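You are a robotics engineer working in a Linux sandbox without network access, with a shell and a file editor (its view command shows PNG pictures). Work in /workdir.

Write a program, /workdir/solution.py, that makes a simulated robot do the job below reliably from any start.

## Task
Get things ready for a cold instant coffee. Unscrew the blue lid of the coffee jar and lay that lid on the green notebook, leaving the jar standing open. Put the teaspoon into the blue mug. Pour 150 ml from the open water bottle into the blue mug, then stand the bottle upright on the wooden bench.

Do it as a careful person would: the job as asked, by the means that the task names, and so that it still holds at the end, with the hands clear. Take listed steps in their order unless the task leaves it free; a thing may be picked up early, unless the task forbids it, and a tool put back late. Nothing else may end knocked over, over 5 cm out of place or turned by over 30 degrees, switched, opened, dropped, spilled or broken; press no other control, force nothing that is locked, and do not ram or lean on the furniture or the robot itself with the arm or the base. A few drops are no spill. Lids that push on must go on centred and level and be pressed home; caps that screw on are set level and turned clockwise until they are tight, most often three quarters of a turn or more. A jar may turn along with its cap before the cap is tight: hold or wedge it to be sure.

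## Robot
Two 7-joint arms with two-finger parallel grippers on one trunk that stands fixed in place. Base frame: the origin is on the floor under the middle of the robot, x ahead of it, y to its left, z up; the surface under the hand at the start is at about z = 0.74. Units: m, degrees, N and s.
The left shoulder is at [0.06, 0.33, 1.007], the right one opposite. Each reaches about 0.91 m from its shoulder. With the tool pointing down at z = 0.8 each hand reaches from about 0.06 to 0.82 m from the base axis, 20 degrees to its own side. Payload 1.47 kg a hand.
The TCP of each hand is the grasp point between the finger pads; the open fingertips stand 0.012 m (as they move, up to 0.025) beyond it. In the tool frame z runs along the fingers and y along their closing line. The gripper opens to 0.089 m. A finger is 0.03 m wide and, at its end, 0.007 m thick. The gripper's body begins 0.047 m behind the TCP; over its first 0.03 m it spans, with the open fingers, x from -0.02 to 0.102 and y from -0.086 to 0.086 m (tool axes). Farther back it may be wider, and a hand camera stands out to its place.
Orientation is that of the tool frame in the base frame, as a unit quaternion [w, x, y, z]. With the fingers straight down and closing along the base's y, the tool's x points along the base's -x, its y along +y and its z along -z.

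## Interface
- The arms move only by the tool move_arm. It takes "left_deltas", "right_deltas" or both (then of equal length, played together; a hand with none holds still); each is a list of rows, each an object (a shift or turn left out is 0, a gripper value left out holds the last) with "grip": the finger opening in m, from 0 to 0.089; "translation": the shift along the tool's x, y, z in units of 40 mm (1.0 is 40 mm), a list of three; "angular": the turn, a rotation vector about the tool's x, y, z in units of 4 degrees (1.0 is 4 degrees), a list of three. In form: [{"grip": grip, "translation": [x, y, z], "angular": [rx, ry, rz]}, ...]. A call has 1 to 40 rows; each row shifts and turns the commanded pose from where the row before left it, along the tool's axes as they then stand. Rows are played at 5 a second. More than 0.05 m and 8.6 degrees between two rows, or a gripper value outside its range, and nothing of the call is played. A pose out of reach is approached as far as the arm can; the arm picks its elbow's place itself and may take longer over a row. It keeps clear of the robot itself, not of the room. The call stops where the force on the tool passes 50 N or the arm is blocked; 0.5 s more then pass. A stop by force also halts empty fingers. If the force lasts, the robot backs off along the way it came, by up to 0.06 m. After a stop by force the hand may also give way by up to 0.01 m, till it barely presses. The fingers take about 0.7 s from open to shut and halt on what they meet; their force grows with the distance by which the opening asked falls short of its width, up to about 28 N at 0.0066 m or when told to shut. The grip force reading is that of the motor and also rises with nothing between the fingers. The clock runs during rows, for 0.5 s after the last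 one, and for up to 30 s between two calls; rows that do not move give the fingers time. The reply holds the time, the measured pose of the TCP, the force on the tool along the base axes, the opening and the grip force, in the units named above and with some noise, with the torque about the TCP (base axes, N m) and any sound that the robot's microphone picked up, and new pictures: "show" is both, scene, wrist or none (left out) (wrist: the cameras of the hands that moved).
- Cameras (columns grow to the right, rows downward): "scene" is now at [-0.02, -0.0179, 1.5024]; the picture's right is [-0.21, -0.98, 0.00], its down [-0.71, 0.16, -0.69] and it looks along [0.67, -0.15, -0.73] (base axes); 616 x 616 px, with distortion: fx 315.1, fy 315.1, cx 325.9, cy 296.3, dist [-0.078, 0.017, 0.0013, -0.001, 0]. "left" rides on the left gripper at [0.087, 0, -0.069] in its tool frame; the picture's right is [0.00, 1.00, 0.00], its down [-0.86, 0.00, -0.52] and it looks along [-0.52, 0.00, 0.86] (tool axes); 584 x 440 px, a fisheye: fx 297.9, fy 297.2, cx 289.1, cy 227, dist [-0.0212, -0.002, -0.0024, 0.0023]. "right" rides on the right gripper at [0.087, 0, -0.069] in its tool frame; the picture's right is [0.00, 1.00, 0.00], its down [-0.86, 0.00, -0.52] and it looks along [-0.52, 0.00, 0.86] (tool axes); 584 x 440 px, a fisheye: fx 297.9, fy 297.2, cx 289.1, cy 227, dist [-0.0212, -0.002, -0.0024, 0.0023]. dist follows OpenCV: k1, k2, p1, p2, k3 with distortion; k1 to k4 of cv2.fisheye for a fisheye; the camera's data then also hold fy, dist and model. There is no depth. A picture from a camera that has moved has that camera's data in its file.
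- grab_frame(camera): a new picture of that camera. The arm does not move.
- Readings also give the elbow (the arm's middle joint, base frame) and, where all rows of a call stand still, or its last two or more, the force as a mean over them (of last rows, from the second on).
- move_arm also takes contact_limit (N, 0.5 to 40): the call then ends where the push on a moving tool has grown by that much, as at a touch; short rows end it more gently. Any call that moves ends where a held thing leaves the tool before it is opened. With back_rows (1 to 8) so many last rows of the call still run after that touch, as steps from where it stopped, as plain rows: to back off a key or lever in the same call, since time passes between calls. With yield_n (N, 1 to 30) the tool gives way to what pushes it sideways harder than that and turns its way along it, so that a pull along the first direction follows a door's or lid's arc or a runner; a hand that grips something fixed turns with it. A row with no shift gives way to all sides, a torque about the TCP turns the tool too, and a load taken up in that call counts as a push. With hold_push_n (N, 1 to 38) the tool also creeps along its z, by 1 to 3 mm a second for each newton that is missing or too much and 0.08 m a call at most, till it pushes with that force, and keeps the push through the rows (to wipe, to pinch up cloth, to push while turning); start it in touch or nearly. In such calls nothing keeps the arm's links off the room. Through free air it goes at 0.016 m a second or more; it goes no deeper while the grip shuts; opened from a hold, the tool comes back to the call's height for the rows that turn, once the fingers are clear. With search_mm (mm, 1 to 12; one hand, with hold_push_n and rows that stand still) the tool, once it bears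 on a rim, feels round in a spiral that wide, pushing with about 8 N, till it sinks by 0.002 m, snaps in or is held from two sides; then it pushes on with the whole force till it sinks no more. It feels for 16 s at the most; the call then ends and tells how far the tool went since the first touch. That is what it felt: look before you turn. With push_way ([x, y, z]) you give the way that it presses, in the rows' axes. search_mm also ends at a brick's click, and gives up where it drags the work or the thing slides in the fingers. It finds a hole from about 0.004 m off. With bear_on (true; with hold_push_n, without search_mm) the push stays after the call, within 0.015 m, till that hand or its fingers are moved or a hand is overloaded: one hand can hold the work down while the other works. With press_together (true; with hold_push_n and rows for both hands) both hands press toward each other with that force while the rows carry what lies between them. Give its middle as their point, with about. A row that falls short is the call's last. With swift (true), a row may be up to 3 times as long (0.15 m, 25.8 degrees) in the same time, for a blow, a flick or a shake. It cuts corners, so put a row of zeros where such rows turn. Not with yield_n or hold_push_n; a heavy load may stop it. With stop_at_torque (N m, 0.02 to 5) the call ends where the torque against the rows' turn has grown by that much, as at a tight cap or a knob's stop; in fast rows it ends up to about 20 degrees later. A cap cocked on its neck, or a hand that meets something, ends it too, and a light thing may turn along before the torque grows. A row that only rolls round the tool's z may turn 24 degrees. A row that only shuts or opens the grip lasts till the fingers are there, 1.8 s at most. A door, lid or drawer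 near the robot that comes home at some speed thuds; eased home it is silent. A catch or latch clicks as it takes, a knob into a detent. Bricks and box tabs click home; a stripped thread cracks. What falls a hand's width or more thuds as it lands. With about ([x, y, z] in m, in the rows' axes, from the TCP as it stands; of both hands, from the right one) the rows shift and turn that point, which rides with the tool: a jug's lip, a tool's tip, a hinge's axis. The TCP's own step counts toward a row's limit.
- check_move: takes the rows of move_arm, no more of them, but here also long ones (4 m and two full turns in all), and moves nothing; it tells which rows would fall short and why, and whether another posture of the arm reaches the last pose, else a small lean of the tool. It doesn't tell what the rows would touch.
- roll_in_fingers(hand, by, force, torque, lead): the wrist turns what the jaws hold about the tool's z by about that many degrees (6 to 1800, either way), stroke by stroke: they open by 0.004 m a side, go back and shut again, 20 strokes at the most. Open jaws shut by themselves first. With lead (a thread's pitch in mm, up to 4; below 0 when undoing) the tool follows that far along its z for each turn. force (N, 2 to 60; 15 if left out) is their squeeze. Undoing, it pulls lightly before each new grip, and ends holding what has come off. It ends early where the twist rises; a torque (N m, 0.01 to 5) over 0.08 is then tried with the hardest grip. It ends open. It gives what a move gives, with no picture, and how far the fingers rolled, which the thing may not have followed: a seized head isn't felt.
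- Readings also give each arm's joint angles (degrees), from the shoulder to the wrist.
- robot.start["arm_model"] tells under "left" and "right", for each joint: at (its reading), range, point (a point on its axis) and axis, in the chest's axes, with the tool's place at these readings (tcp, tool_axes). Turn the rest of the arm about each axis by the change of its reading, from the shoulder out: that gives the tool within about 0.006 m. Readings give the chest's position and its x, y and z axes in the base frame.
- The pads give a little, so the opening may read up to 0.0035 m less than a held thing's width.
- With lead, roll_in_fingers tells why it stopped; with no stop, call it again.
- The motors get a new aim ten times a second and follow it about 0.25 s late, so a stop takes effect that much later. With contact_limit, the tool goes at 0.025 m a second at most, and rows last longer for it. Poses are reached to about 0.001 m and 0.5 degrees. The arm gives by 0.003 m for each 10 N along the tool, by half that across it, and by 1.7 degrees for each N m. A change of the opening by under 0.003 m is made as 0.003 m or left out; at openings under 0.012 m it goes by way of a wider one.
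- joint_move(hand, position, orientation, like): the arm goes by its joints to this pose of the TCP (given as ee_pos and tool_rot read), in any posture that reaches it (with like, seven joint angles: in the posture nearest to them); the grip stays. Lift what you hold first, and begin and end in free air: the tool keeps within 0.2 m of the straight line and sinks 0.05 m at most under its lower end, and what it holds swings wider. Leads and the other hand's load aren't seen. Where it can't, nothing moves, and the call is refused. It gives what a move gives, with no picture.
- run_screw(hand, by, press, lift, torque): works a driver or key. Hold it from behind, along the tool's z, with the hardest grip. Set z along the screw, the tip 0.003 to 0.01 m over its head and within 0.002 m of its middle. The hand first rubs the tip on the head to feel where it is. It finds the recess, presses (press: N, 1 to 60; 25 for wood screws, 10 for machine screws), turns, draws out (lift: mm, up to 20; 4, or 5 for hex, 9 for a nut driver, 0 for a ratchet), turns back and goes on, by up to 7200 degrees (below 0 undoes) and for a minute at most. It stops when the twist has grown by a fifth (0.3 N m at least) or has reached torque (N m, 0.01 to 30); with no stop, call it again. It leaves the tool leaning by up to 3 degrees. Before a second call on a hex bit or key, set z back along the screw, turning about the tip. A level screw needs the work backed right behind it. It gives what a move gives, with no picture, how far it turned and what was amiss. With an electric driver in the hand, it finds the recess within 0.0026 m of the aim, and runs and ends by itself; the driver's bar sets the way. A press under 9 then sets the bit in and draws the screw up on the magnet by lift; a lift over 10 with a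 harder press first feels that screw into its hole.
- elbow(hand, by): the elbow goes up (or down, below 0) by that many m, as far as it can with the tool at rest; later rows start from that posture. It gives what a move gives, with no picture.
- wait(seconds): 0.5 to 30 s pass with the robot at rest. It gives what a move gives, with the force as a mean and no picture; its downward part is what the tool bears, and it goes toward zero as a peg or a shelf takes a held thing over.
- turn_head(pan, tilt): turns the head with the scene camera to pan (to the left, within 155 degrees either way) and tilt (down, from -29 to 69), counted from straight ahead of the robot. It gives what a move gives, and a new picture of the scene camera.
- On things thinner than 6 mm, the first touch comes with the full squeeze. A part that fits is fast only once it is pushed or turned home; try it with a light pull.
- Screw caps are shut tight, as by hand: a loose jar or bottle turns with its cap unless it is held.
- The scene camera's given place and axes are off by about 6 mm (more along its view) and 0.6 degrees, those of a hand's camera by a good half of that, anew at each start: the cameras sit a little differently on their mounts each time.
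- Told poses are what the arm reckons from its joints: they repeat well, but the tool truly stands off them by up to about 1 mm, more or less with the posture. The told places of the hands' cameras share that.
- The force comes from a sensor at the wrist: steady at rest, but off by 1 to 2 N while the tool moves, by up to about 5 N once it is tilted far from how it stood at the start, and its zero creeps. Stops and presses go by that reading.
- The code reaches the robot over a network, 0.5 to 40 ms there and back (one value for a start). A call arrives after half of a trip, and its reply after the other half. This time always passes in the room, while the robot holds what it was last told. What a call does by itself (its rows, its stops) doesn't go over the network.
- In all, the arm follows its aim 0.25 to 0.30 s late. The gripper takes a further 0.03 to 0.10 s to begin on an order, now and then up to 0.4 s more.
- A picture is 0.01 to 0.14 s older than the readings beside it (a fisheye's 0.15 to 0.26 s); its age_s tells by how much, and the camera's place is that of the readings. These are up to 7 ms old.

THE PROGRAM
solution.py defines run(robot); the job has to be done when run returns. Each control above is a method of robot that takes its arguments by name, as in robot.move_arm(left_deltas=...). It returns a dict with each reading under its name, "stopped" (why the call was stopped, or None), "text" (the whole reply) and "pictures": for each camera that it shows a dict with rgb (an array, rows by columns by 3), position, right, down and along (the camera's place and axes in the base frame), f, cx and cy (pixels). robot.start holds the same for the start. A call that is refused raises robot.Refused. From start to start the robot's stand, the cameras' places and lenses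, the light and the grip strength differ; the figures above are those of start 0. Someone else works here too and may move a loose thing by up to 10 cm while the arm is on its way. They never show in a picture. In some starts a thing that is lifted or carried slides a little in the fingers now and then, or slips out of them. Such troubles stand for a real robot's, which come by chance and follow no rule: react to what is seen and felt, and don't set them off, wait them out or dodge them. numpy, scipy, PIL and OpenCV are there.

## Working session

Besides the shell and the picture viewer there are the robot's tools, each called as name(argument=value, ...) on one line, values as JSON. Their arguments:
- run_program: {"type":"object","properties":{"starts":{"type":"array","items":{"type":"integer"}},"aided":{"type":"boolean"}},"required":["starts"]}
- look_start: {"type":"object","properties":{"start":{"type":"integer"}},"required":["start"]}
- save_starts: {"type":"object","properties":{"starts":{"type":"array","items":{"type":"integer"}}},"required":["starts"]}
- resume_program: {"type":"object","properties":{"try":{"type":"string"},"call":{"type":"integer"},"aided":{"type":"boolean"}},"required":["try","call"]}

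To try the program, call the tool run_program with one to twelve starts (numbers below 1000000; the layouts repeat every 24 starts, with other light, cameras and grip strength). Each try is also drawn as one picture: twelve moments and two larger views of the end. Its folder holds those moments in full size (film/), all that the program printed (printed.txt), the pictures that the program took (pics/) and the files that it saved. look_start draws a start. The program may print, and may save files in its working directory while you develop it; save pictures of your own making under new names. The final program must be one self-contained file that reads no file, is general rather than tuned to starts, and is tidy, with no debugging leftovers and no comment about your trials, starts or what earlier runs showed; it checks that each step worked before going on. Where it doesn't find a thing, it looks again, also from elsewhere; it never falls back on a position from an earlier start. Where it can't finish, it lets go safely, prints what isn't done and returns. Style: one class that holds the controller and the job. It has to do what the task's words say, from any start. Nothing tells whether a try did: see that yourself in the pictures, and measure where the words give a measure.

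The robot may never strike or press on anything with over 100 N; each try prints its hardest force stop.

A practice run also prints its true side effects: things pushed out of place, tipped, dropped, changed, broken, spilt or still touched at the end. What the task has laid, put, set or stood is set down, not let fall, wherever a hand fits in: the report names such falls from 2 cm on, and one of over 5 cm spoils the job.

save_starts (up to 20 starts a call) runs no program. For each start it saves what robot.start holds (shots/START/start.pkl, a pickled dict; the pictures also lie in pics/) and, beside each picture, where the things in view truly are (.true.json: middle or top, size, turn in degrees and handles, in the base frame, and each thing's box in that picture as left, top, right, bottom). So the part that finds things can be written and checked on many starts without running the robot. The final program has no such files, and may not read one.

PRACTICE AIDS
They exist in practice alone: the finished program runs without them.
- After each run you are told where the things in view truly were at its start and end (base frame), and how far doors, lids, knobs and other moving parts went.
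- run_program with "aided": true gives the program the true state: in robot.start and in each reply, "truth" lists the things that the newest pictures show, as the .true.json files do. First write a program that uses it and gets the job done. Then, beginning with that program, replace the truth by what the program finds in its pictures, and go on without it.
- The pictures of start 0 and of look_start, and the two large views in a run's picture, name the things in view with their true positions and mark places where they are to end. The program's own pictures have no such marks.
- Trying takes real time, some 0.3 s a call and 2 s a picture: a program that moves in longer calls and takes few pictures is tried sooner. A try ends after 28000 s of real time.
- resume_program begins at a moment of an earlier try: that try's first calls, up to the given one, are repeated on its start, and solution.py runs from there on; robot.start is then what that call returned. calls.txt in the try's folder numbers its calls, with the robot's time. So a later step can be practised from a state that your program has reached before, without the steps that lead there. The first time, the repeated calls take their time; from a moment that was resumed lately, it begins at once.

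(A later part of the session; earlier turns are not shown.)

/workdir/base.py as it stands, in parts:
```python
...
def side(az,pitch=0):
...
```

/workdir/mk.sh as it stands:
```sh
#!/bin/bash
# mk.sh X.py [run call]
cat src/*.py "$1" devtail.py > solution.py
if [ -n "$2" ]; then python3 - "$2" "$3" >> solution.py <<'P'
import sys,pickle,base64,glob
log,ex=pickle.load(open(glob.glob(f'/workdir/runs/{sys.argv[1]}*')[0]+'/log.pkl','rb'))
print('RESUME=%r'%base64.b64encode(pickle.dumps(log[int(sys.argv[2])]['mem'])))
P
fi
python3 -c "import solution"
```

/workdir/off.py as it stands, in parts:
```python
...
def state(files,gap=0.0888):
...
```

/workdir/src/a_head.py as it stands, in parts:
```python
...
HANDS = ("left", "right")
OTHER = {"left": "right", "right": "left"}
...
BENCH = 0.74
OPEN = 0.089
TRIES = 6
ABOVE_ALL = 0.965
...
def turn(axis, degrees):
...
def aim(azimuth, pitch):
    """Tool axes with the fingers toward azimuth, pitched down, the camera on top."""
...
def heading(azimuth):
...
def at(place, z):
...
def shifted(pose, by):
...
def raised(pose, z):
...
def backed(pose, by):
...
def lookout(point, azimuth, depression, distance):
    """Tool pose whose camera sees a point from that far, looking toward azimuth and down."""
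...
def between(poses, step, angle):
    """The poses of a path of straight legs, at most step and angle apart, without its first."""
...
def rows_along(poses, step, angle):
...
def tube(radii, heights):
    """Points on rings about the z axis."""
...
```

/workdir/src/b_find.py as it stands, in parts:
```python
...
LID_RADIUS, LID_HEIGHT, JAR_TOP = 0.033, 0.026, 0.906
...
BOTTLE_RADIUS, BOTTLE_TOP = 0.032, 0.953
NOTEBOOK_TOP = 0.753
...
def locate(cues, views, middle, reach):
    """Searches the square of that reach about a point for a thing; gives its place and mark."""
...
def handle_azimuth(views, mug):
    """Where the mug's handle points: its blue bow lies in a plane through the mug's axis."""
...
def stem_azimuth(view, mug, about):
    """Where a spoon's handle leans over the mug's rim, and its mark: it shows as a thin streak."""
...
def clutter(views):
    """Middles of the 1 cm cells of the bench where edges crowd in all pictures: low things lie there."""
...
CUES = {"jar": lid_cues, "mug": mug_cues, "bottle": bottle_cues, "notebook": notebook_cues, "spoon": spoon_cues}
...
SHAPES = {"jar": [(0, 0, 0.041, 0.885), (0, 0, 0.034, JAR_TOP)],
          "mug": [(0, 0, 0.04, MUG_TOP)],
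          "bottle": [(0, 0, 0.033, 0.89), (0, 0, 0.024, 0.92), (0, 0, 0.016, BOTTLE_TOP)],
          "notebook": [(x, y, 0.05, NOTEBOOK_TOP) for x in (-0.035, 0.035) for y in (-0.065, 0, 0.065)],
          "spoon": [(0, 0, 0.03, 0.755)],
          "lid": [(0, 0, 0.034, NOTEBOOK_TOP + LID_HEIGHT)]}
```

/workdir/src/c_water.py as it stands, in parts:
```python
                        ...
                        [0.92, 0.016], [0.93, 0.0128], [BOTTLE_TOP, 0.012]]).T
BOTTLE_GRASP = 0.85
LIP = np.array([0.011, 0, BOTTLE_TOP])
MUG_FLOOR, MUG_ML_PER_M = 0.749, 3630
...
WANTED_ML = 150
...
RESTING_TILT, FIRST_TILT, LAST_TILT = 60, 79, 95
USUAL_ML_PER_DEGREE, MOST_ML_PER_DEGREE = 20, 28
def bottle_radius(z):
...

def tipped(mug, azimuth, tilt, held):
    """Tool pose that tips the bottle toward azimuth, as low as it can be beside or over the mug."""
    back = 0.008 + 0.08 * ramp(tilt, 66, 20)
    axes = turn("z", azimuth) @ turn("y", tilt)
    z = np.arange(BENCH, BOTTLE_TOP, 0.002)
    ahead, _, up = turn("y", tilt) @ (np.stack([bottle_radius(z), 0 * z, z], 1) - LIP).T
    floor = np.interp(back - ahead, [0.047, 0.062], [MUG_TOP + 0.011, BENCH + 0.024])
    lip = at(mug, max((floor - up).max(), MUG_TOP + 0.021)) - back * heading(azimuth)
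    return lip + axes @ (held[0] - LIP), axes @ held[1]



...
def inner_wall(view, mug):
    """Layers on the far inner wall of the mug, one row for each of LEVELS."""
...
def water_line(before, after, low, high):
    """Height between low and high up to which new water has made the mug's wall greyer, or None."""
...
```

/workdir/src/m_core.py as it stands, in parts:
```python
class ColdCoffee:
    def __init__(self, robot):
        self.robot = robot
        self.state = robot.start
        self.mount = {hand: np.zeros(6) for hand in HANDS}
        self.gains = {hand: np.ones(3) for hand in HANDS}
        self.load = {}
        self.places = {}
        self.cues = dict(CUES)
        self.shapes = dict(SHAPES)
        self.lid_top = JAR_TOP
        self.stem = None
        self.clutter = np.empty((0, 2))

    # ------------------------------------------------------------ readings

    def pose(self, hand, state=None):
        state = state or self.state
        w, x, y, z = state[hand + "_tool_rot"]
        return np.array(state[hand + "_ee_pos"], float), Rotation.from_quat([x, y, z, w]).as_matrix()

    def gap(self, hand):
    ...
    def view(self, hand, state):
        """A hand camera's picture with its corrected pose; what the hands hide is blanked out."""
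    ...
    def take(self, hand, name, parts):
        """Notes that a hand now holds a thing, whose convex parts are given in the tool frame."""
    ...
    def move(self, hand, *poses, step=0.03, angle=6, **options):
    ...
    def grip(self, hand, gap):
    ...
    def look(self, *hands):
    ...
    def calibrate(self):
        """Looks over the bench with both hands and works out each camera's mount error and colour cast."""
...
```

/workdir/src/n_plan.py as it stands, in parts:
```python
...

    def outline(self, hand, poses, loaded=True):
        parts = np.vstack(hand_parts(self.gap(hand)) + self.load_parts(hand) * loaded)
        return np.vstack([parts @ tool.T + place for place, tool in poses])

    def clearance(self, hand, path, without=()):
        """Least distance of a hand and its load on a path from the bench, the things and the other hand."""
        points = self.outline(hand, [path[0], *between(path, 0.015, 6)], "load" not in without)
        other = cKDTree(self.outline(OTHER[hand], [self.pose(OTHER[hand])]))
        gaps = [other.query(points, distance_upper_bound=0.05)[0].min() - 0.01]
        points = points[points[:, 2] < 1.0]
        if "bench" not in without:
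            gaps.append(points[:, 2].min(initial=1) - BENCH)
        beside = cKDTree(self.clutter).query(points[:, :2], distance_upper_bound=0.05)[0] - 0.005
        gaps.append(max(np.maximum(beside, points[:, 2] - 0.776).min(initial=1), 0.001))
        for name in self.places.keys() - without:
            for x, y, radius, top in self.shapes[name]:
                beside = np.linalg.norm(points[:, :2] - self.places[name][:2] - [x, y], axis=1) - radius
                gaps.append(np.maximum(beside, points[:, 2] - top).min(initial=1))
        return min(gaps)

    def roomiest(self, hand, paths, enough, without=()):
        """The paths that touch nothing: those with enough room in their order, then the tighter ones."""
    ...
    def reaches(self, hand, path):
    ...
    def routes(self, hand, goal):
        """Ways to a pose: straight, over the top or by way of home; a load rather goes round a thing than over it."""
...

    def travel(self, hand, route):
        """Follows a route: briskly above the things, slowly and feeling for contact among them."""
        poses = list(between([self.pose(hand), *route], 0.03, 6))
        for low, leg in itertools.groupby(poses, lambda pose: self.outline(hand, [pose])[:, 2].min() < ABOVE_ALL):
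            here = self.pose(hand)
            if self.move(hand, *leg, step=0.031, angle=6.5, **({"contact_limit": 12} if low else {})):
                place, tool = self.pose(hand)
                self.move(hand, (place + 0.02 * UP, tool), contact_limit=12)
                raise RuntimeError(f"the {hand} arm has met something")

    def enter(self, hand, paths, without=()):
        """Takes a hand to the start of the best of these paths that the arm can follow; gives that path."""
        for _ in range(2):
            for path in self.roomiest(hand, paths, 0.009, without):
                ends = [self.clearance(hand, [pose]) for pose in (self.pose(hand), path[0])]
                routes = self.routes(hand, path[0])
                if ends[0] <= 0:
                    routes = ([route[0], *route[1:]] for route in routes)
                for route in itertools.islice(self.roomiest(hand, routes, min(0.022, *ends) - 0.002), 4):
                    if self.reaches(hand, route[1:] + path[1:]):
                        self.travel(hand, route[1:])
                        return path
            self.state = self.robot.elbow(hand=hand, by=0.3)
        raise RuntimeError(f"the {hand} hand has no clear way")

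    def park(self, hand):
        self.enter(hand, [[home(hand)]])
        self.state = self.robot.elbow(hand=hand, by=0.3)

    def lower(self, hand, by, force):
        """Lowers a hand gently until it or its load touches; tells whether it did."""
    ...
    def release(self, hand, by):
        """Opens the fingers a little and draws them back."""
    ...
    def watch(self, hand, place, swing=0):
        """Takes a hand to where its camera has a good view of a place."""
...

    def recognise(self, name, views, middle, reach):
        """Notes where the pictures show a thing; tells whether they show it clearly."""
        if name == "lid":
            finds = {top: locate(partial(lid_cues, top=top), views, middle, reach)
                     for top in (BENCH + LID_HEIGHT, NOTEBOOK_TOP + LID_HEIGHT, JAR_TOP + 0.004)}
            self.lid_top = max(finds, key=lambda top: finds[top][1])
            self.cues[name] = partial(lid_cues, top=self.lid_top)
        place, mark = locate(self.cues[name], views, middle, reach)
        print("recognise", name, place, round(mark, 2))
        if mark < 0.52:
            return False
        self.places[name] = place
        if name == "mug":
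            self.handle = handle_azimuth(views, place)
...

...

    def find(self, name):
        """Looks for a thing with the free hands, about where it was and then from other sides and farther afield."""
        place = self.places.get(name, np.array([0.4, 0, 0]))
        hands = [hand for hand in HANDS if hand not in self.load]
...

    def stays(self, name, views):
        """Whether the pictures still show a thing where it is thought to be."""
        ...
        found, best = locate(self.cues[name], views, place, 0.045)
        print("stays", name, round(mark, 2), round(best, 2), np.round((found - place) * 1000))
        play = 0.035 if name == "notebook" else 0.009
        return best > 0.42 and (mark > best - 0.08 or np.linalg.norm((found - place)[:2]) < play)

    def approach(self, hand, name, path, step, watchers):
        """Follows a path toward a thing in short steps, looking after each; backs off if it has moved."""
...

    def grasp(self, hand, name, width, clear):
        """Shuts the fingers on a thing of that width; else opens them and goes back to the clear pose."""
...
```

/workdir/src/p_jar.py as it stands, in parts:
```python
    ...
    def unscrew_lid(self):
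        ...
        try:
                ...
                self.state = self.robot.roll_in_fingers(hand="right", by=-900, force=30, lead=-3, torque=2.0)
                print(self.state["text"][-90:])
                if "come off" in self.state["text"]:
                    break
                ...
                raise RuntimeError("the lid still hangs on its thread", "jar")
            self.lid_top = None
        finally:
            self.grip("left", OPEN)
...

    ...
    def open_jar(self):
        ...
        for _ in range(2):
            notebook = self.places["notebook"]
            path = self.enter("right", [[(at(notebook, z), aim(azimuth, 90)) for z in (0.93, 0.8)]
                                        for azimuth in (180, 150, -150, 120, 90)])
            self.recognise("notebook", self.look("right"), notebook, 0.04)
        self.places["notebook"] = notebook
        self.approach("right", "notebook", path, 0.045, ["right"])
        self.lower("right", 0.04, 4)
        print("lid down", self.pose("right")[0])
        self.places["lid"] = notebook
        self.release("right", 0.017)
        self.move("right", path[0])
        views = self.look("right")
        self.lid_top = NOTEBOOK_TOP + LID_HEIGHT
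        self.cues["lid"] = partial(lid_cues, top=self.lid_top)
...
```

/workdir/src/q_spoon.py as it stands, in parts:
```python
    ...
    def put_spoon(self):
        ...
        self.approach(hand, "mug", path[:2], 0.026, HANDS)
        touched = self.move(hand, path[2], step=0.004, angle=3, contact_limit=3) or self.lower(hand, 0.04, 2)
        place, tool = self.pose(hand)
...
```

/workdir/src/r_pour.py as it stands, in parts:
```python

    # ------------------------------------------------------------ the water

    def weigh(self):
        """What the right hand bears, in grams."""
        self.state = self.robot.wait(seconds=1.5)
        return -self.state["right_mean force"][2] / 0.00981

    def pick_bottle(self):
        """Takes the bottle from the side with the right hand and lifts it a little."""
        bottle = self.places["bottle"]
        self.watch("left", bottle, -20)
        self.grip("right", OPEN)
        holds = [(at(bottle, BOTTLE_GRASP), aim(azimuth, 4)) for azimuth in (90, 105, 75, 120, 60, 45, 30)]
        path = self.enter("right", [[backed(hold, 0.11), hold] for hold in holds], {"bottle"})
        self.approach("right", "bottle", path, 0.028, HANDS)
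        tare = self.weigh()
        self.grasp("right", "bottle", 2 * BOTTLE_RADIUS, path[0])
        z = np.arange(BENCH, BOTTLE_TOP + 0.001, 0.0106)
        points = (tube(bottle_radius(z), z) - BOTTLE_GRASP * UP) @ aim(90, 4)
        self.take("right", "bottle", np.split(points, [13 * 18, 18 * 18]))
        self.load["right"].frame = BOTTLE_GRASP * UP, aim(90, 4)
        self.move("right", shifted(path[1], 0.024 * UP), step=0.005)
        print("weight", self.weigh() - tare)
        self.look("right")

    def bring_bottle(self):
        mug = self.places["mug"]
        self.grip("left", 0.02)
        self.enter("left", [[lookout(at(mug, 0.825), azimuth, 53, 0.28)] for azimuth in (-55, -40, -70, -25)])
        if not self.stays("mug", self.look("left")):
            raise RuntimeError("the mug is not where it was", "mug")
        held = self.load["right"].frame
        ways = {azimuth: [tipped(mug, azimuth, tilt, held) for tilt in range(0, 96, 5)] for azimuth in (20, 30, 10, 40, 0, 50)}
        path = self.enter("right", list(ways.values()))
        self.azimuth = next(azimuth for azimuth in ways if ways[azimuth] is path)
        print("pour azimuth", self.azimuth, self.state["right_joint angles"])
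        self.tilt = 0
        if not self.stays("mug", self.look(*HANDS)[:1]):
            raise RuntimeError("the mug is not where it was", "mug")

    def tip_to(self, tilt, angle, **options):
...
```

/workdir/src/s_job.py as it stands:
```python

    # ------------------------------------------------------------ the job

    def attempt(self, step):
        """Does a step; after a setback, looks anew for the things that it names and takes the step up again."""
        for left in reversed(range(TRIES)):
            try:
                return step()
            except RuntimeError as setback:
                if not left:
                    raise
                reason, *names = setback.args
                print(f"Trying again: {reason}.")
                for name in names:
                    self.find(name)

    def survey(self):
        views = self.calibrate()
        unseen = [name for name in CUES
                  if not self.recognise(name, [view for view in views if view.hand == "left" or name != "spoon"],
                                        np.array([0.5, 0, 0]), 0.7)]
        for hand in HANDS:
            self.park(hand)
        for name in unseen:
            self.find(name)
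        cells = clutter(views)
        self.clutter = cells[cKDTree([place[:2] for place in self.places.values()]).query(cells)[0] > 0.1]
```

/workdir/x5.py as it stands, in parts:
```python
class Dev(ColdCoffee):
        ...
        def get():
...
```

```bash
cd /workdir; python3 - <<'E'
def sub(f,a,b):
    s=open(f).read();assert a in s,(f,a);open(f,'w').write(s.replace(a,b))
sub('src/m_core.py','''        self.cues = dict(CUES)
        self.shapes = dict(SHAPES)
        self.lid_top = JAR_TOP
        self.stem = None
        self.clutter = np.empty((0, 2))
''','''        self.clutter = np.empty((0, 2))
        self.lid_top = JAR_TOP
        self.mug_handle = None
        self.spoon_lean = None
        self.pour_azimuth = None
        self.tilt = 0
        self.steepest = None
        self.poured = 0
''')
sub('src/n_plan.py','''            for x, y, radius, top in self.shapes[name]:''','''            for x, y, radius, top in self.shape(name):''')
sub('src/n_plan.py','''    def outline(self, hand, poses, loaded=True):''','''    def shape(self, name):
        """Upright cylinders that enclose a thing; the mug has its handle and perhaps the spoon's."""
        parts = []
        if name == "mug":
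            parts += [(self.mug_handle, out, 0.009, 0.826) for out in (0.048, 0.058, 0.069)]
            if self.spoon_lean is not None:
                parts += [(self.mug_handle + self.spoon_lean, out, 0.012, 0.875) for out in (0.04, 0.055)]
        return SHAPES[name] + [(*(out * heading(azimuth)[:2]), radius, top) for azimuth, out, radius, top in parts]

    def outline(self, hand, poses, loaded=True):''')
s=open('src/n_plan.py').read()
a=s.index('    def travel(');b=s.index('    def park(')
s=s[:a]+'''    def travel(self, hand, route):
        """Follows a route: briskly above the things, slowly and feeling for contact among them."""
        poses = list(between([self.pose(hand), *route], 0.03, 6))
        for low, leg in itertools.groupby(poses, lambda pose: self.outline(hand, [pose])[:, 2].min() < ABOVE_ALL):
            if self.move(hand, *leg, step=0.031, angle=6.5, **({"contact_limit": 12} if low else {})):
                self.move(hand, shifted(self.pose(hand), 0.02 * UP), contact_limit=12)
                raise RuntimeError(f"the {hand} arm has met something")

    def make_room(self, hand):
        """Edges a hand away from what it stands too close to."""
        here = self.pose(hand)
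        ways = [-here[1][:, 2], UP, *map(heading, range(0, 360, 45))]
        way = max(ways, key=lambda way: sum(self.clearance(hand, [shifted(here, by * way)]) for by in (0.01, 0.025, 0.05)))
        self.move(hand, shifted(here, 0.05 * way), contact_limit=8)

    def enter(self, hand, paths, without=()):
        """Takes a hand to the start of the best of these paths that the arm can follow; gives that path."""
        if self.clearance(hand, [self.pose(hand)]) <= 0:
            self.make_room(hand)
        for _ in range(2):
            for path in self.roomiest(hand, paths, 0.009, without):
                enough = min(0.022, *(self.clearance(hand, [pose]) for pose in (self.pose(hand), path[0]))) - 0.002
                for route in itertools.islice(self.roomiest(hand, self.routes(hand, path[0]), max(enough, 0.001)), 4):
                    if self.reaches(hand, route[1:] + path[1:]):
                        self.travel(hand, route[1:])
                        return path
            self.state = self.robot.elbow(hand=hand, by=0.3)
        raise RuntimeError(f"the {hand} hand has no clear way")

'''+s[b:]
a=s.index('    def recognise(');b=s.index('    def find(')
s=s[:a]+'''    def cues(self, name):
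        return partial(lid_cues, top=self.lid_top) if name == "lid" else CUES[name]

    def recognise(self, name, views, middle, reach):
        """Notes where the pictures show a thing; tells whether they show it clearly."""
        if name == "lid":
            self.lid_top = max((BENCH + LID_HEIGHT, NOTEBOOK_TOP + LID_HEIGHT, JAR_TOP + 0.004),
                               key=lambda top: locate(partial(lid_cues, top=top), views, middle, reach)[1])
        place, mark = locate(self.cues(name), views, middle, reach)
        if mark < 0.52:
            return False
        self.places[name] = place
        if name == "mug":
            self.mug_handle = handle_azimuth(views, place)
        return True

'''+s[b:]
s=s.replace('self.cues[name]','self.cues(name)').replace('''        print("stays", name, round(mark, 2), round(best, 2), np.round((found - place) * 1000))
        play = 0.035 if name == "notebook" else 0.009
''','''        play = {"notebook": 0.035, "spoon": 0.012}.get(name, 0.009)
''')
s=s.replace('''    def approach(self''','''    def confirm(self, name, *hands):
        if not self.stays(name, self.look(*hands)):
            raise RuntimeError(f"the {name} is not where it was", name)

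    def approach(self''')
open('src/n_plan.py','w').write(s)

sub('src/p_jar.py','''                print(self.state["text"][-90:])
''','')
sub('src/p_jar.py','''            self.lid_top = None
''','')
s=open('src/p_jar.py').read()
a=s.index('        for _ in range(2):\n            notebook')
s=s[:a]+'''        notebook = self.places["notebook"]
        self.enter("right", [[(at(notebook, 0.96), aim(azimuth, 90))] for azimuth in (180, 150, -150, 120, 90)])
        self.confirm("notebook", "right")
        path = self.enter("right", [[(at(notebook, z), aim(azimuth, 90)) for z in (0.9, 0.8)]
                                    for azimuth in (180, 150, -150, 120, 90)])
        self.approach("right", "notebook", path, 0.04, ["right"])
        self.lower("right", 0.04, 4)
        self.places["lid"], self.lid_top = notebook, NOTEBOOK_TOP + LID_HEIGHT
        self.release("right", 0.017)
        self.move("right", raised(path[0], 0.96))
        self.confirm("lid", "right")
        self.confirm("notebook", "right")
'''
s=s.replace('''        self.enter("right", [[(at(notebook, 0.96), aim(azimuth, 90))] for azimuth in (180, 150, -150, 120, 90)])
        self.confirm("notebook", "right")
''','').replace("for z in (0.9, 0.8)]","for z in (0.95, 0.8)]").replace("raised(path[0], 0.96)","path[0]")
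open('src/p_jar.py','w').write(s)

s=open('src/q_spoon.py').read()
a=s.index('        touched = ')
s=s[:a]+'''        if not self.move(hand, path[2], step=0.004, angle=3, contact_limit=3):
            self.lower(hand, 0.04, 2)
        lean = next(azimuth for azimuth in paths if paths[azimuth] is path) + 180
        self.release(hand, 0.012)
        self.spoon_lean = lean - self.mug_handle
        self.park(hand)
        if not self.stays("mug", self.look(OTHER[hand])):
            self.find("mug")
        for swing in (10, -25, 40):
            self.watch(OTHER[hand], self.places["mug"], swing)
            lean, mark = stem_azimuth(*self.look(OTHER[hand]), self.places["mug"], self.mug_handle + self.spoon_lean)
            if mark > 0.42:
                self.spoon_lean = lean - self.mug_handle
                return
        self.spoon_lean, self.places["spoon"] = None, np.append(mug, 0)
        raise RuntimeError("the spoon is not in the mug", "spoon")
'''
open('src/q_spoon.py','w').write(s)

open('src/r_pour.py','w').write('''
    # ------------------------------------------------------------ the water

    def pick_bottle(self):
        """Takes the bottle from the side with the right hand and lifts it a little."""
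        bottle = self.places["bottle"]
        self.watch("left", bottle, -20)
        self.grip("right", OPEN)
        holds = [(at(bottle, BOTTLE_GRASP), aim(azimuth, 4)) for azimuth in (90, 105, 75, 120, 60, 45, 30)]
        path = self.enter("right", [[backed(hold, 0.11), hold] for hold in holds], {"bottle"})
        self.approach("right", "bottle", path, 0.028, HANDS)
        self.grasp("right", "bottle", 2 * BOTTLE_RADIUS, path[0])
        z = np.arange(BENCH, BOTTLE_TOP + 0.001, 0.0106)
        points = (tube(bottle_radius(z), z) - BOTTLE_GRASP * UP) @ BOTTLE_HOLD
        self.take("right", "bottle", np.split(points, [13 * 18, 18 * 18]))
        self.move("right", shifted(path[1], BOTTLE_LIFT * UP), step=0.005)

    def bring_bottle(self):
        """Sets the left camera to look into the mug and carries the bottle to the mug's side."""
        mug = self.places["mug"]
        self.grip("left", 0.02)
        self.enter("left", [[lookout(at(mug, 0.825), azimuth, 53, 0.28)] for azimuth in (-55, -40, -70, -25)])
        self.confirm("mug", "left")
        paths = {azimuth: [tipped(mug, azimuth, tilt) for tilt in range(0, LAST_TILT + 1, 5)]
                 for azimuth in (20, 30, 10, 40, 0, 50)}
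        path = self.enter("right", list(paths.values()))
        self.pour_azimuth = next(azimuth for azimuth in paths if paths[azimuth] is path)

    def tip_to(self, tilt, angle=2.0):
        """Tips the bottle in rows of that angle."""
        tilts = np.linspace(self.tilt, tilt, int(abs(tilt - self.tilt) / angle) + 2)
        poses = [tipped(self.places["mug"], self.pour_azimuth, each) for each in tilts]
        if self.play({"right": rows_along(poses, 0.03, 6)}):
            self.move("right", poses[0], step=0.01, angle=3)
            raise RuntimeError("the bottle has met something", "mug")
        self.tilt = tilt

    def mug_wall(self):
        views = self.look("left")
        if not self.stays("mug", views):
            raise RuntimeError("the mug is not where it was", "mug")
        return inner_wall(*views, self.places["mug"])

    def pour_share(self, before):
        """Pours a little less than is missing and reads the amount in the mug from its water line."""
        if self.steepest is None:
            tilt, usual, most = FIRST_TILT, 20, WANTED_ML
        else:
            more = (WANTED_ML - self.poured) / MOST_ML_PER_DEGREE
            tilt, usual, most = self.steepest + more, USUAL_ML_PER_DEGREE * more, MOST_ML_PER_DEGREE * more
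        if tilt > LAST_TILT:
            raise RuntimeError("the bottle has run dry")
        self.tip_to(min(self.steepest or tilt, tilt - 3) - 1, 1.5)
        self.tip_to(tilt, 0.4)
        self.state = self.robot.wait(seconds=5)
        self.tip_to(RESTING_TILT)
        low, high = (MUG_FLOOR + (self.poured + ml) / MUG_ML_PER_M for ml in (-15, most + 30))
        self.steepest, self.poured = tilt, self.poured + usual
        line = water_line(before, self.mug_wall(), low, high)
        if line is not None:
            self.poured = (line - MUG_FLOOR) * MUG_ML_PER_M

    def pour_water(self):
        if "right" not in self.load:
            self.pick_bottle()
        self.bring_bottle()
        try:
            for tilt in (0, RESTING_TILT / 2, RESTING_TILT):
                self.tip_to(tilt)
                before = self.mug_wall()
            while self.poured < WANTED_ML - 3:
                self.pour_share(before)
        finally:
            if "right" in self.load:
                self.tip_to(0)
            self.tilt = 0

    def put_back(self, hand):
        """Sets what a hand holds down where it was taken from, or next to that if the place is not free."""
        load = self.load[hand]
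        shifts = [np.zeros(3)] + [by * heading(azimuth) for by in (0.03, 0.06) for azimuth in range(0, 360, 60)]
        paths = [[(load.rest[0] + shift + up * UP, turn("z", swing) @ load.rest[1]) for up in (BOTTLE_LIFT, 0)]
                 for shift in shifts for swing in (0, 20, -20)]
        path = self.enter(hand, paths, {"bench", "jar"} if load.name == "lid" else {"bench"})
        self.lower(hand, 0.045, 4)
        self.places[load.name] = np.append(path[0][0][:2], load.place[2:])
        self.release(hand, 0.026)

    def stand_bottle(self):
        if "right" in self.load:
            self.watch("left", self.load["right"].place, -20)
            self.put_back("right")
            self.confirm("bottle", *HANDS)
''')
sub('src/c_water.py','''BOTTLE_GRASP = 0.85
''','''BOTTLE_GRASP, BOTTLE_HOLD, BOTTLE_LIFT = 0.85, aim(90, 4), 0.024
''')
sub('src/c_water.py','def tipped(mug, azimuth, tilt, held):','def tipped(mug, azimuth, tilt):')
sub('src/c_water.py','BENCH + 0.024]','BENCH + BOTTLE_LIFT]')
sub('src/c_water.py','return lip + axes @ (held[0] - LIP), axes @ held[1]','return lip + axes @ (BOTTLE_GRASP * UP - LIP), axes @ BOTTLE_HOLD')
open('src/s_job.py','w').write('''
    # ------------------------------------------------------------ the job

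    def survey(self):
        views = self.calibrate()
        for name in CUES:
            self.recognise(name, [view for view in views if view.hand == "left" or name != "spoon"], MIDDLE, 0.7)
        for hand in HANDS:
            self.park(hand)
        for name in CUES.keys() - self.places.keys():
            self.find(name)
        cells = clutter(views)
        self.clutter = cells[cKDTree([place[:2] for place in self.places.values()]).query(cells)[0] > 0.1]

    def review(self):
        """Takes the free hands out of the way and makes sure of the tall things that they could knock."""
        for hand in HANDS:
            if hand not in self.load:
                self.park(hand)
        if not self.load:
            views = self.look(*HANDS)
            for name in ("mug", "bottle"):
                if not self.stays(name, views):
                    self.find(name)

    def attempt(self, step):
        """Does a step; after a setback, looks anew for the thing that it names and takes the step up again."""
        lost = []
        for left in reversed(range(TRIES)):
            try:
                while lost:
                    self.find(lost[-1])
                    lost.pop()
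                step()
                return self.review()
            except RuntimeError as setback:
                if not left:
                    raise
                reason, *names = setback.args
                print(f"Trying again: {reason}.")
                lost += names

    def let_go(self):
        for hand in HANDS:
            try:
                if hand in self.load:
                    self.put_back(hand)
                self.park(hand)
            except (RuntimeError, self.robot.Refused) as setback:
                print(f"The {hand} hand stays where it is: {setback.args[0]}.")

    def run(self):
        steps = {"finding the things": self.survey, "laying the jar's lid on the notebook": self.open_jar,
                 "putting the spoon into the mug": self.put_spoon, "pouring the water": self.pour_water,
                 "standing the bottle on the bench": self.stand_bottle}
        for done, step in enumerate(steps.values()):
            try:
                self.attempt(step)
            except (RuntimeError, self.robot.Refused) as setback:
                print(f"Giving up: {setback.args[0]}. Not done: {', '.join(list(steps)[done:])}.")
                return self.let_go()
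        print(f"Done; the mug holds about {self.poured:.0f} ml.")
''')
sub('src/a_head.py','''UP = np''','''MIDDLE = np.array([0.5, 0.0, 0.0])
UP = np''')
sub('src/n_plan.py','np.array([0.4, 0, 0])','MIDDLE')
E
cat > devtail.py <<'E'


# ---- development recorder
import pickle as _pk,copy as _cp,base64 as _b64,traceback as _tb
np.set_printoptions(precision=4,suppress=True,linewidth=170,legacy='1.25')
_T=[];_R=[None]
def trace(*a): _T.append('%d '%_R[0].n+' '.join(('%.3f'%x if isinstance(x,float) else str(x)) for x in a))
def _wrap(name,fmt):
    f=globals()[name]
    def g(*a,**k):
        r=f(*a,**k);trace(name,*fmt(a,r));return r
    globals()[name]=g
_wrap('locate',lambda a,r:(getattr(a[0],'__name__','lid')[:-5] or 'lid',len(a[1]),a[3],r[0],float(r[1]),np.round((r[0]-a[2][:len(r[0])])[:2]*1000)))
_wrap('water_line',lambda a,r:(r and '%.4f'%r,))
_wrap('stem_azimuth',lambda a,r:(float(r[0]),float(r[1])))
def _wrapm(name,fmt):
    f=getattr(ColdCoffee,name)
    def g(s,*a,**k):
        r=f(s,*a,**k);t=fmt(s,a,r)
        if t:trace(name,*t)
        return r
    setattr(ColdCoffee,name,g)
_wrapm('stays',lambda s,a,r:None if r else (a[0],'NO'))
_wrapm('lower',lambda s,a,r:(a[0],r,s.pose(a[0])[0]))
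_wrapm('take',lambda s,a,r:(a[1],s.gap(a[0])))
_wrapm('make_room',lambda s,a,r:a)
_wrapm('pour_share',lambda s,a,r:(float(s.steepest),float(s.poured),s.pour_azimuth))
_print=print
def print(*a): trace('PRINT',*a);_print(*a)
class _Rec:
    def __init__(s,r): s.r=r;s.start=r.start;s.Refused=r.Refused;s.log=[];s.n=0;s.c=None;s.keep('start',{},r.start)
    def keep(s,name,k,st):
        d={a:b for a,b in st.items() if a not in('pictures','arm_model')}
        d['pictures']={h:{a:b for a,b in p.items() if a!='rgb'} for h,p in st.get('pictures',{}).items()}
        d['call']=name;d['n']=s.n;d['opts']={a:(b if 'deltas' not in a else len(b)) for a,b in k.items()};s.log.append(d)
        if st.get('stopped'):trace('STOP',st['stopped'][:90])
        if st.get('heard'):trace('HEARD',st['heard'])
    def mem(s): s.log[-1]['mem']=_cp.deepcopy({a:b for a,b in vars(s.c).items() if a not in('robot','state','extra')})
    def __getattr__(s,name):
        def f(**k):
            s.mem();st=getattr(s.r,name)(**k);s.n+=1;s.keep(name,k,st);return st
        return f
    def save(s,**extra): open('trace.txt','w').write('\n'.join(_T)+'\n');s.mem();_pk.dump((s.log,extra),open('log.pkl','wb'))
def run(robot):
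    r=_R[0]=_Rec(robot);c=Dev(r);r.c=c
    if 'RESUME' in globals(): vars(c).update(_pk.loads(_b64.b64decode(RESUME)))
    try: c.go()
    except Exception: trace(_tb.format_exc());_print(_tb.format_exc()[-400:])
    finally: r.save(mount=c.mount,gains=c.gains,extra=getattr(c,'extra',None))
E
cat > x0.py <<'E'

class Dev(ColdCoffee):
    def go(s): s.run()
E
./mk.sh x0.py; cat src/p_jar.py | tail -25
```

```text
        self.grip("right", OPEN)
        path = self.enter("right", [[(at(lid, self.lid_top + up), aim(azimuth, 90)) for up in (0.12, 0.002)]
                                    for azimuth in (180, 150, -150, 120, -120, 90)], {"lid", "notebook", "bench"})
        self.approach("right", "lid", path, 0.04, ["right"])
        self.grasp("right", "lid", 2 * LID_RADIUS, path[0])
        self.take_lid()
        self.move("right", path[0], contact_limit=8)

    def open_jar(self):
        """Takes the lid off the jar and lays it on the middle of the notebook."""
        if "right" not in self.load:
            if self.lid_top >= JAR_TOP:
                self.unscrew_lid()
            else:
                self.pick_lid()
        notebook = self.places["notebook"]
        path = self.enter("right", [[(at(notebook, z), aim(azimuth, 90)) for z in (0.95, 0.8)]
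                                    for azimuth in (180, 150, -150, 120, 90)])
        self.approach("right", "notebook", path, 0.04, ["right"])
        self.lower("right", 0.04, 4)
        self.places["lid"], self.lid_top = notebook, NOTEBOOK_TOP + LID_HEIGHT
        self.release("right", 0.017)
        self.move("right", path[0])
        self.confirm("lid", "right")
        self.confirm("notebook", "right")
```

```bash
cd /workdir; python3 - <<'E'
def sub(f,a,b):
    s=open(f).read();assert a in s,(f,a);open(f,'w').write(s.replace(a,b))
sub('src/s_job.py','''                step()
                return self.review()
''','''                if self.places:
                    self.review()
                return step()
''')
sub('src/s_job.py','''                return self.let_go()
        print(f"Done; the mug holds about {self.poured:.0f} ml.")
''','''                break
        else:
            print(f"Done; the mug holds about {self.poured:.0f} ml.")
        self.let_go()
''')
sub('src/s_job.py','''            for name in ("mug", "bottle"):
                if not''','''            for name in ("mug", "bottle"):
                if name in self.places and not''')
E
./mk.sh x0.py
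```

```text
(no output)
```

run_program(starts=[0,1,2,3,4,7])

```text
start 0: the program ran to its end; ended at 501 s after 196 calls; force stops 0; side effects: none; picture: runs/019_start0/film.png
truly, at the start (base frame, m): coffee jar middle [0.34, -0.03, 0.821], turned -90.0 degrees; teaspoon middle [0.33, 0.15, 0.747], turned -90.0 degrees; mug middle [0.35, -0.218, 0.787], turned -90.0 degrees; water bottle middle [0.54, -0.05, 0.846], turned -90.0 degrees; work bench top [0.735, 0.17, 0.74], turned -90.0 degrees; lid middle [0.34, -0.03, 0.893], turned -90.0 degrees; half-built keyboard middle [0.525, 0.24, 0.75], turned -87.0 degrees; letter keycap middle [0.521, 0.311, 0.768], turned -90.0 degrees; letter keycap middle [0.52, 0.33, 0.768], turned -90.0 degrees; letter keycap middle [0.54, 0.317, 0.768], turned -90.0 degrees; letter keycap middle [0.519, 0.349, 0.768], turned -90.0 degrees; letter keycap middle [0.539, 0.336, 0.768], turned -90.0 degrees; letter keycap middle [0.538, 0.355, 0.768], turned -90.0 degrees; red key switch middle [0.642, 0.185, 0.749], turned -96.0 degrees; red key switch middle [0.648, 0.153, 0.749], turned -85.0 degrees; notebook middle [0.58, -0.23, 0.747], turned -90.0 degrees
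truly, at the end (base frame, m): coffee jar middle [0.34, -0.031, 0.821], turned -86.0 degrees; teaspoon middle [0.366, -0.197, 0.808], turned -160.0 degrees; mug middle [0.35, -0.218, 0.787], turned -90.0 degrees; water bottle middle [0.542, -0.05, 0.846], turned -83.0 degrees; work bench top [0.735, 0.17, 0.74], turned -90.0 degrees; letter keycap middle [0.521, 0.311, 0.768], turned -90.0 degrees; letter keycap middle [0.52, 0.33, 0.768], turned -90.0 degrees; letter keycap middle [0.519, 0.349, 0.768], turned -90.0 degrees; letter keycap middle [0.54, 0.317, 0.768], turned -90.0 degrees; alt key socket middle [0.49, 0.19, 0.747], slid to -0.0 (shut 0.0, open 0.0); letter keycap middle [0.539, 0.336, 0.768], turned -90.0 degrees; fn key socket middle [0.491, 0.172, 0.747], slid to -0.0 (shut 0.0, open 0.0); letter keycap middle [0.538, 0.355, 0.768], turned -90.0 degrees; half-built keyboard middle [0.525, 0.24, 0.75], turned -87.0 degrees; ctrl key socket middle [0.492, 0.153, 0.747], slid to -0.0 (shut 0.0, open 0.0); lid middle [0.575, -0.247, 0.767], turned -79.0 degrees
truly, parts that move: alt key socket slides from 0 (shut) to 0 (open) mm: -0 at the start, -0 to -0 on the way, -0 at the end; fn key socket slides from 0 (shut) to 0 (open) mm: -0 at the start, -0 to -0 on the way, -0 at the end; ctrl key socket slides from 0 (shut) to 0 (open) mm: -0 at the start, -0 to -0 on the way, -0 at the end; comma key socket slides from 0 (shut) to 0 (open) mm: -0 at the start, -0 to -0 on the way, -0 at the end; dot key socket slides from 0 (shut) to 0 (open) mm: -0 at the start, -0 to -0 on the way, -0 at the end; slash key socket slides from 0 (shut) to 0 (open) mm: -0 at the start, -0 to -0 on the way, -0 at the end; left key socket slides from 0 (shut) to 0 (open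) mm: -0 at the start, -0 to -0 on the way, -0 at the end; letter l key socket slides from 0 (shut) to 0 (open) mm: -0 at the start, -0 to -0 on the way, -0 at the end
Done; the mug holds about 160 ml.

start 1: the program ran to its end; ended at 492 s after 191 calls; force stops 0; side effects: none; picture: runs/019_start1/film.png
truly, at the start (base frame, m): coffee jar middle [0.34, 0.07, 0.821], turned -90.0 degrees; teaspoon middle [0.33, 0.25, 0.747], turned -90.0 degrees; mug middle [0.35, -0.118, 0.787], turned -90.0 degrees; water bottle middle [0.54, 0.05, 0.846], turned -90.0 degrees; work bench top [0.735, 0.27, 0.74], turned -90.0 degrees; lid middle [0.34, 0.07, 0.893], turned -90.0 degrees; notebook middle [0.58, -0.13, 0.747], turned -90.0 degrees
truly, at the end (base frame, m): coffee jar middle [0.339, 0.071, 0.821], turned -85.0 degrees; teaspoon middle [0.372, -0.094, 0.811], turned -162.0 degrees; mug middle [0.35, -0.118, 0.787], turned -90.0 degrees; water bottle middle [0.541, 0.049, 0.846], turned -91.0 degrees; work bench top [0.735, 0.27, 0.74], turned -90.0 degrees; fn key socket middle [0.491, 0.272, 0.747], slid to -0.0 (shut 0.0, open 0.0); ctrl key socket middle [0.492, 0.253, 0.747], slid to -0.0 (shut 0.0, open 0.0); alt key socket middle [0.49, 0.29, 0.747], slid to -0.0 (shut 0.0, open 0.0); left key socket middle [0.493, 0.234, 0.747], slid to -0.0 (shut 0.0, open 0.0); down key socket middle [0.494, 0.215, 0.747], slid to -0.0 (shut 0.0, open 0.0); right key socket middle [0.495, 0.196, 0.747], slid to -0.0 (shut 0.0, open 0.0); half-built keyboard middle [0.525, 0.34, 0.75], turned -87.0 degrees; letter keycap middle [0.521, 0.411, 0.768], turned -90.0 degrees; letter keycap middle [0.52, 0.43, 0.768], turned -90.0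 degrees; letter keycap middle [0.54, 0.417, 0.768], turned -90.0 degrees; lid middle [0.581, -0.139, 0.767], turned -80.0 degrees
truly, parts that move: right key socket slides from 0 (shut) to 0 (open) mm: -0 at the start, -0 to -0 on the way, -0 at the end; down key socket slides from 0 (shut) to 0 (open) mm: -0 at the start, -0 to -0 on the way, -0 at the end; left key socket slides from 0 (shut) to 0 (open) mm: -0 at the start, -0 to -0 on the way, -0 at the end; ctrl key socket slides from 0 (shut) to 0 (open) mm: -0 at the start, -0 to -0 on the way, -0 at the end; end key socket slides from 0 (shut) to 0 (open) mm: -0 at the start, -0 to -0 on the way, -0 at the end; up key socket slides from 0 (shut) to 0 (open) mm: -0 at the start, -0 to -0 on the way, -0 at the end; shift key socket slides from 0 (shut) to 0 (open) mm: -0 at the start, -0 to -0 on the way, -0 at the end; fn key socket slides from 0 (shut) to 0 (open) mm: -0 at the start, -0 to -0 on the way, -0 at the end
Done; the mug holds about 151 ml.

start 2: the program ran to its end; ended at 493 s after 191 calls; force stops 0; side effects: none; picture: runs/019_start2/film.png
truly, at the start (base frame, m): coffee jar middle [0.34, 0.02, 0.821], turned -90.0 degrees; teaspoon middle [0.33, 0.2, 0.747], turned -90.0 degrees; mug middle [0.35, -0.168, 0.787], turned -90.0 degrees; water bottle middle [0.54, 0.0, 0.846], turned -90.0 degrees; work bench top [0.735, 0.22, 0.74], turned -90.0 degrees; lid middle [0.34, 0.02, 0.893], turned -90.0 degrees; half-built keyboard middle [0.525, 0.29, 0.75], turned -87.0 degrees; letter keycap middle [0.521, 0.361, 0.768], turned -90.0 degrees; letter keycap middle [0.52, 0.38, 0.768], turned -90.0 degrees; letter keycap middle [0.54, 0.367, 0.768],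 turned -90.0 degrees
truly, at the end (base frame, m): coffee jar middle [0.34, 0.021, 0.821], turned -85.0 degrees; teaspoon middle [0.366, -0.145, 0.808], turned -160.0 degrees; mug middle [0.35, -0.168, 0.787], turned -90.0 degrees; water bottle middle [0.541, -0.001, 0.846], turned -90.0 degrees; work bench top [0.735, 0.22, 0.74], turned -90.0 degrees; alt key socket middle [0.49, 0.241, 0.747], slid to -0.0 (shut 0.0, open 0.0); fn key socket middle [0.491, 0.222, 0.747], slid to -0.0 (shut 0.0, open 0.0); ctrl key socket middle [0.492, 0.203, 0.747], slid to -0.0 (shut 0.0, open 0.0); letter keycap middle [0.521, 0.361, 0.768], turned -90.0 degrees; left key socket middle [0.493, 0.184, 0.747], slid to -0.0 (shut 0.0, open 0.0); letter keycap middle [0.52, 0.38, 0.768], turned -90.0 degrees; down key socket middle [0.494, 0.165, 0.747], slid to -0.0 (shut 0.0, open 0.0); half-built keyboard middle [0.525, 0.29, 0.75], turned -87.0 degrees; letter keycap middle [0.54, 0.367, 0.768], turned -90.0 degrees; letter keycap middle [0.519, 0.399, 0.768], turned -90.0 degrees; right key socket middle [0.495, 0.146, 0.747], slid to -0.0 (shut 0.0, open 0.0)
truly, parts that move: ctrl key socket slides from 0 (shut) to 0 (open) mm: -0 at the start, -0 to -0 on the way, -0 at the end; fn key socket slides from 0 (shut) to 0 (open) mm: -0 at the start, -0 to -0 on the way, -0 at the end; left key socket slides from 0 (shut) to 0 (open) mm: -0 at the start, -0 to -0 on the way, -0 at the end; alt key socket slides from 0 (shut) to 0 (open) mm: -0 at the start, -0 to -0 on the way, -0 at the end; down key socket slides from 0 (shut) to 0 (open) mm: -0 at the start, -0 to -0 on the way, -0 at the end; shift key socket slides from 0 (shut) to 0 (open) mm: -0 at the start, -0 to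 -0 on the way, -0 at the end; slash key socket slides from 0 (shut) to 0 (open) mm: -0 at the start, -0 to -0 on the way, -0 at the end; right key socket slides from 0 (shut) to 0 (open) mm: -0 at the start, -0 to -0 on the way, -0 at the end
Done; the mug holds about 147 ml.

start 3: the program ran to its end; ended at 488 s after 191 calls; force stops 0; side effects: none; picture: runs/019_start3/film.png
truly, at the start (base frame, m): coffee jar middle [0.34, -0.03, 0.821], turned -90.0 degrees; teaspoon middle [0.33, 0.15, 0.747], turned -90.0 degrees; mug middle [0.35, -0.218, 0.787], turned -90.0 degrees; water bottle middle [0.54, -0.05, 0.846], turned -90.0 degrees; work bench top [0.735, 0.17, 0.74], turned -90.0 degrees; lid middle [0.34, -0.03, 0.893], turned -90.0 degrees; half-built keyboard middle [0.525, 0.24, 0.75], turned -87.0 degrees; letter keycap middle [0.521, 0.311, 0.768], turned -90.0 degrees; letter keycap middle [0.52, 0.33, 0.768], turned -90.0 degrees; letter keycap middle [0.54, 0.317, 0.768], turned -90.0 degrees; notebook middle [0.58, -0.23, 0.747], turned -90.0 degrees; letter keycap middle [0.539, 0.336, 0.768], turned -90.0 degrees; letter keycap middle [0.519, 0.349, 0.768], turned -90.0 degrees
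truly, at the end (base frame, m): coffee jar middle [0.339, -0.029, 0.821], turned -86.0 degrees; teaspoon middle [0.365, -0.194, 0.808], turned -161.0 degrees; mug middle [0.35, -0.218, 0.787], turned -90.0 degrees; water bottle middle [0.542, -0.05, 0.846], turned -90.0 degrees; work bench top [0.735, 0.17, 0.74], turned -90.0 degrees; letter keycap middle [0.521, 0.311, 0.768], turned -90.0 degrees; letter keycap middle [0.52, 0.33, 0.768], turned -90.0 degrees; letter keycap middle [0.519, 0.349, 0.768], turned -90.0 degrees; letter keycap middle [0.54, 0.317, 0.768], turned -90.0 degrees; alt key socket middle [0.49, 0.19, 0.747], slid to -0.0 (shut 0.0, open 0.0); letter keycap middle [0.539, 0.336, 0.768], turned -90.0 degrees; fn key socket middle [0.491, 0.172, 0.747], slid to -0.0 (shut 0.0, open 0.0); letter keycap middle [0.538, 0.355, 0.768], turned -90.0 degrees; half-built keyboard middle [0.525, 0.24, 0.75], turned -87.0 degrees; ctrl key socket middle [0.492, 0.153, 0.747], slid to -0.0 (shut 0.0, open 0.0); lid middle [0.579, -0.246, 0.767], turned -80.0 degrees
truly, parts that move: alt key socket slides from 0 (shut) to 0 (open) mm: -0 at the start, -0 to -0 on the way, -0 at the end; fn key socket slides from 0 (shut) to 0 (open) mm: -0 at the start, -0 to -0 on the way, -0 at the end; ctrl key socket slides from 0 (shut) to 0 (open) mm: -0 at the start, -0 to -0 on the way, -0 at the end; comma key socket slides from 0 (shut) to 0 (open) mm: -0 at the start, -0 to -0 on the way, -0 at the end; dot key socket slides from 0 (shut) to 0 (open) mm: -0 at the start, -0 to -0 on the way, -0 at the end; slash key socket slides from 0 (shut) to 0 (open) mm: -0 at the start, -0 to -0 on the way, -0 at the end; left key socket slides from 0 (shut) to 0 (open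) mm: -0 at the start, -0 to -0 on the way, -0 at the end; letter l key socket slides from 0 (shut) to 0 (open) mm: -0 at the start, -0 to -0 on the way, -0 at the end
Done; the mug holds about 155 ml.

start 4: the program ran to its end; ended at 654 s after 339 calls; force stops 0; side effects: none; picture: runs/019_start4/film.png
truly, at the start (base frame, m): coffee jar middle [0.34, 0.07, 0.821], turned -90.0 degrees; teaspoon middle [0.33, 0.25, 0.747], turned -90.0 degrees; mug middle [0.35, -0.118, 0.787], turned -90.0 degrees; water bottle middle [0.54, 0.05, 0.846], turned -90.0 degrees; work bench top [0.735, 0.27, 0.74], turned -90.0 degrees; lid middle [0.34, 0.07, 0.893], turned -90.0 degrees; fn key socket middle [0.491, 0.272, 0.747], slid to -0.0 (shut 0.0, open 0.0); half-built keyboard middle [0.525, 0.34, 0.75], turned -87.0 degrees; letter keycap middle [0.521, 0.411, 0.768], turned -90.0 degrees; notebook middle [0.58, -0.13, 0.747], turned -90.0 degrees; letter keycap middle [0.54, 0.417, 0.768], turned -90.0 degrees; letter keycap middle [0.52, 0.43, 0.768], turned -90.0 degrees; letter keycap middle [0.539, 0.436, 0.768], turned -90.0 degrees; letter keycap middle [0.519, 0.449, 0.768], turned -90.0 degrees; red key switch middle [0.648, 0.253, 0.749], turned -85.0 degrees; red key switch middle [0.642, 0.285, 0.749], turned -96.0 degrees
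truly, at the end (base frame, m): coffee jar middle [0.338, 0.07, 0.821], turned -85.0 degrees; teaspoon middle [0.365, -0.094, 0.808], turned -165.0 degrees; mug middle [0.35, -0.118, 0.787], turned -90.0 degrees; water bottle middle [0.541, 0.05, 0.846], turned -90.0 degrees; work bench top [0.735, 0.27, 0.74], turned -90.0 degrees; fn key socket middle [0.491, 0.272, 0.747], slid to -0.0 (shut 0.0, open 0.0); ctrl key socket middle [0.492, 0.253, 0.747], slid to -0.0 (shut 0.0, open 0.0); left key socket middle [0.493, 0.234, 0.747], slid to -0.0 (shut 0.0, open 0.0); down key socket middle [0.494, 0.215, 0.747], slid to -0.0 (shut 0.0, open 0.0); right key socket middle [0.495, 0.196, 0.747], slid to -0.0 (shut 0.0, open 0.0); half-built keyboard middle [0.525, 0.34, 0.75], turned -87.0 degrees; letter keycap middle [0.521, 0.411, 0.768], turned -90.0 degrees; letter keycap middle [0.52, 0.43, 0.768], turned -90.0 degrees; letter keycap middle [0.54, 0.417, 0.768], turned -90.0 degrees; lid middle [0.582, -0.141, 0.767], turned -81.0 degrees; home key socket middle [0.57, 0.2, 0.747], slid to -0.0 (shut 0.0, open 0.0)
truly, parts that move: fn key socket slides from 0 (shut) to 0 (open) mm: -0 at the start, -0 to -0 on the way, -0 at the end; right key socket slides from 0 (shut) to 0 (open) mm: -0 at the start, -0 to -0 on the way, -0 at the end; down key socket slides from 0 (shut) to 0 (open) mm: -0 at the start, -0 to -0 on the way, -0 at the end; left key socket slides from 0 (shut) to 0 (open) mm: -0 at the start, -0 to -0 on the way, -0 at the end; ctrl key socket slides from 0 (shut) to 0 (open) mm: -0 at the start, -0 to -0 on the way, -0 at the end; end key socket slides from 0 (shut) to 0 (open) mm: -0 at the start, -0 to -0 on the way, -0 at the end; up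 key socket slides from 0 (shut) to 0 (open) mm: -0 at the start, -0 to -0 on the way, -0 at the end; page down key socket slides from 0 (shut) to 0 (open) mm: -0 at the start, -0 to -0 on the way, -0 at the end
Trying again: the spoon is not where it was.
Trying again: the spoon is not to be seen.
Trying again: the spoon is not to be seen.
Done; the mug holds about 156 ml.

start 7: the program ran to its end; ended at 488 s after 191 calls; force stops 0; side effects: none; picture: runs/019_start7/film.png
truly, at the start (base frame, m): coffee jar middle [0.34, 0.07, 0.821], turned -90.0 degrees; teaspoon middle [0.33, 0.25, 0.747], turned -90.0 degrees; mug middle [0.35, -0.118, 0.787], turned -90.0 degrees; water bottle middle [0.54, 0.05, 0.846], turned -90.0 degrees; work bench top [0.735, 0.27, 0.74], turned -90.0 degrees; lid middle [0.34, 0.07, 0.893], turned -90.0 degrees; half-built keyboard middle [0.525, 0.34, 0.75], turned -87.0 degrees; letter keycap middle [0.521, 0.411, 0.768], turned -90.0 degrees; letter keycap middle [0.54, 0.417, 0.768], turned -90.0 degrees; letter keycap middle [0.52, 0.43, 0.768], turned -90.0 degrees; letter keycap middle [0.539, 0.436, 0.768], turned -90.0 degrees; letter keycap middle [0.519, 0.449, 0.768], turned -90.0 degrees; letter keycap middle [0.538, 0.455, 0.768], turned -90.0 degrees; red key switch middle [0.642, 0.285, 0.749], turned -96.0 degrees; red key switch middle [0.648, 0.253, 0.749], turned -85.0 degrees; red key switch middle [0.638, 0.319, 0.749], turned -118.0 degrees
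truly, at the end (base frame, m): coffee jar middle [0.34, 0.071, 0.821], turned -86.0 degrees; teaspoon middle [0.368, -0.096, 0.809], turned -160.0 degrees; mug middle [0.35, -0.118, 0.787], turned -90.0 degrees; water bottle middle [0.539, 0.05, 0.846], turned -87.0 degrees; work bench top [0.735, 0.27, 0.74], turned -90.0 degrees; fn key socket middle [0.491, 0.272, 0.747], slid to -0.0 (shut 0.0, open 0.0); ctrl key socket middle [0.492, 0.253, 0.747], slid to -0.0 (shut 0.0, open 0.0); left key socket middle [0.493, 0.234, 0.747], slid to -0.0 (shut 0.0, open 0.0); down key socket middle [0.494, 0.215, 0.747], slid to -0.0 (shut 0.0, open 0.0); right key socket middle [0.495, 0.196, 0.747], slid to -0.0 (shut 0.0, open 0.0); half-built keyboard middle [0.525, 0.34, 0.75], turned -87.0 degrees; letter keycap middle [0.521, 0.411, 0.768], turned -90.0 degrees; letter keycap middle [0.52, 0.43, 0.768], turned -90.0 degrees; letter keycap middle [0.54, 0.417, 0.768], turned -90.0 degrees; lid middle [0.58, -0.139, 0.767], turned -80.0 degrees; home key socket middle [0.57, 0.2, 0.747], slid to -0.0 (shut 0.0, open 0.0)
truly, parts that move: right key socket slides from 0 (shut) to 0 (open) mm: -0 at the start, -0 to -0 on the way, -0 at the end; down key socket slides from 0 (shut) to 0 (open) mm: -0 at the start, -0 to -0 on the way, -0 at the end; left key socket slides from 0 (shut) to 0 (open) mm: -0 at the start, -0 to -0 on the way, -0 at the end; ctrl key socket slides from 0 (shut) to 0 (open) mm: -0 at the start, -0 to -0 on the way, -0 at the end; end key socket slides from 0 (shut) to 0 (open) mm: -0 at the start, -0 to -0 on the way, -0 at the end; up key socket slides from 0 (shut) to 0 (open) mm: -0 at the start, -0 to -0 on the way, -0 at the end; shift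 key socket slides from 0 (shut) to 0 (open) mm: -0 at the start, -0 to -0 on the way, -0 at the end; fn key socket slides from 0 (shut) to 0 (open) mm: -0 at the start, -0 to -0 on the way, -0 at the end
Done; the mug holds about 148 ml.
```

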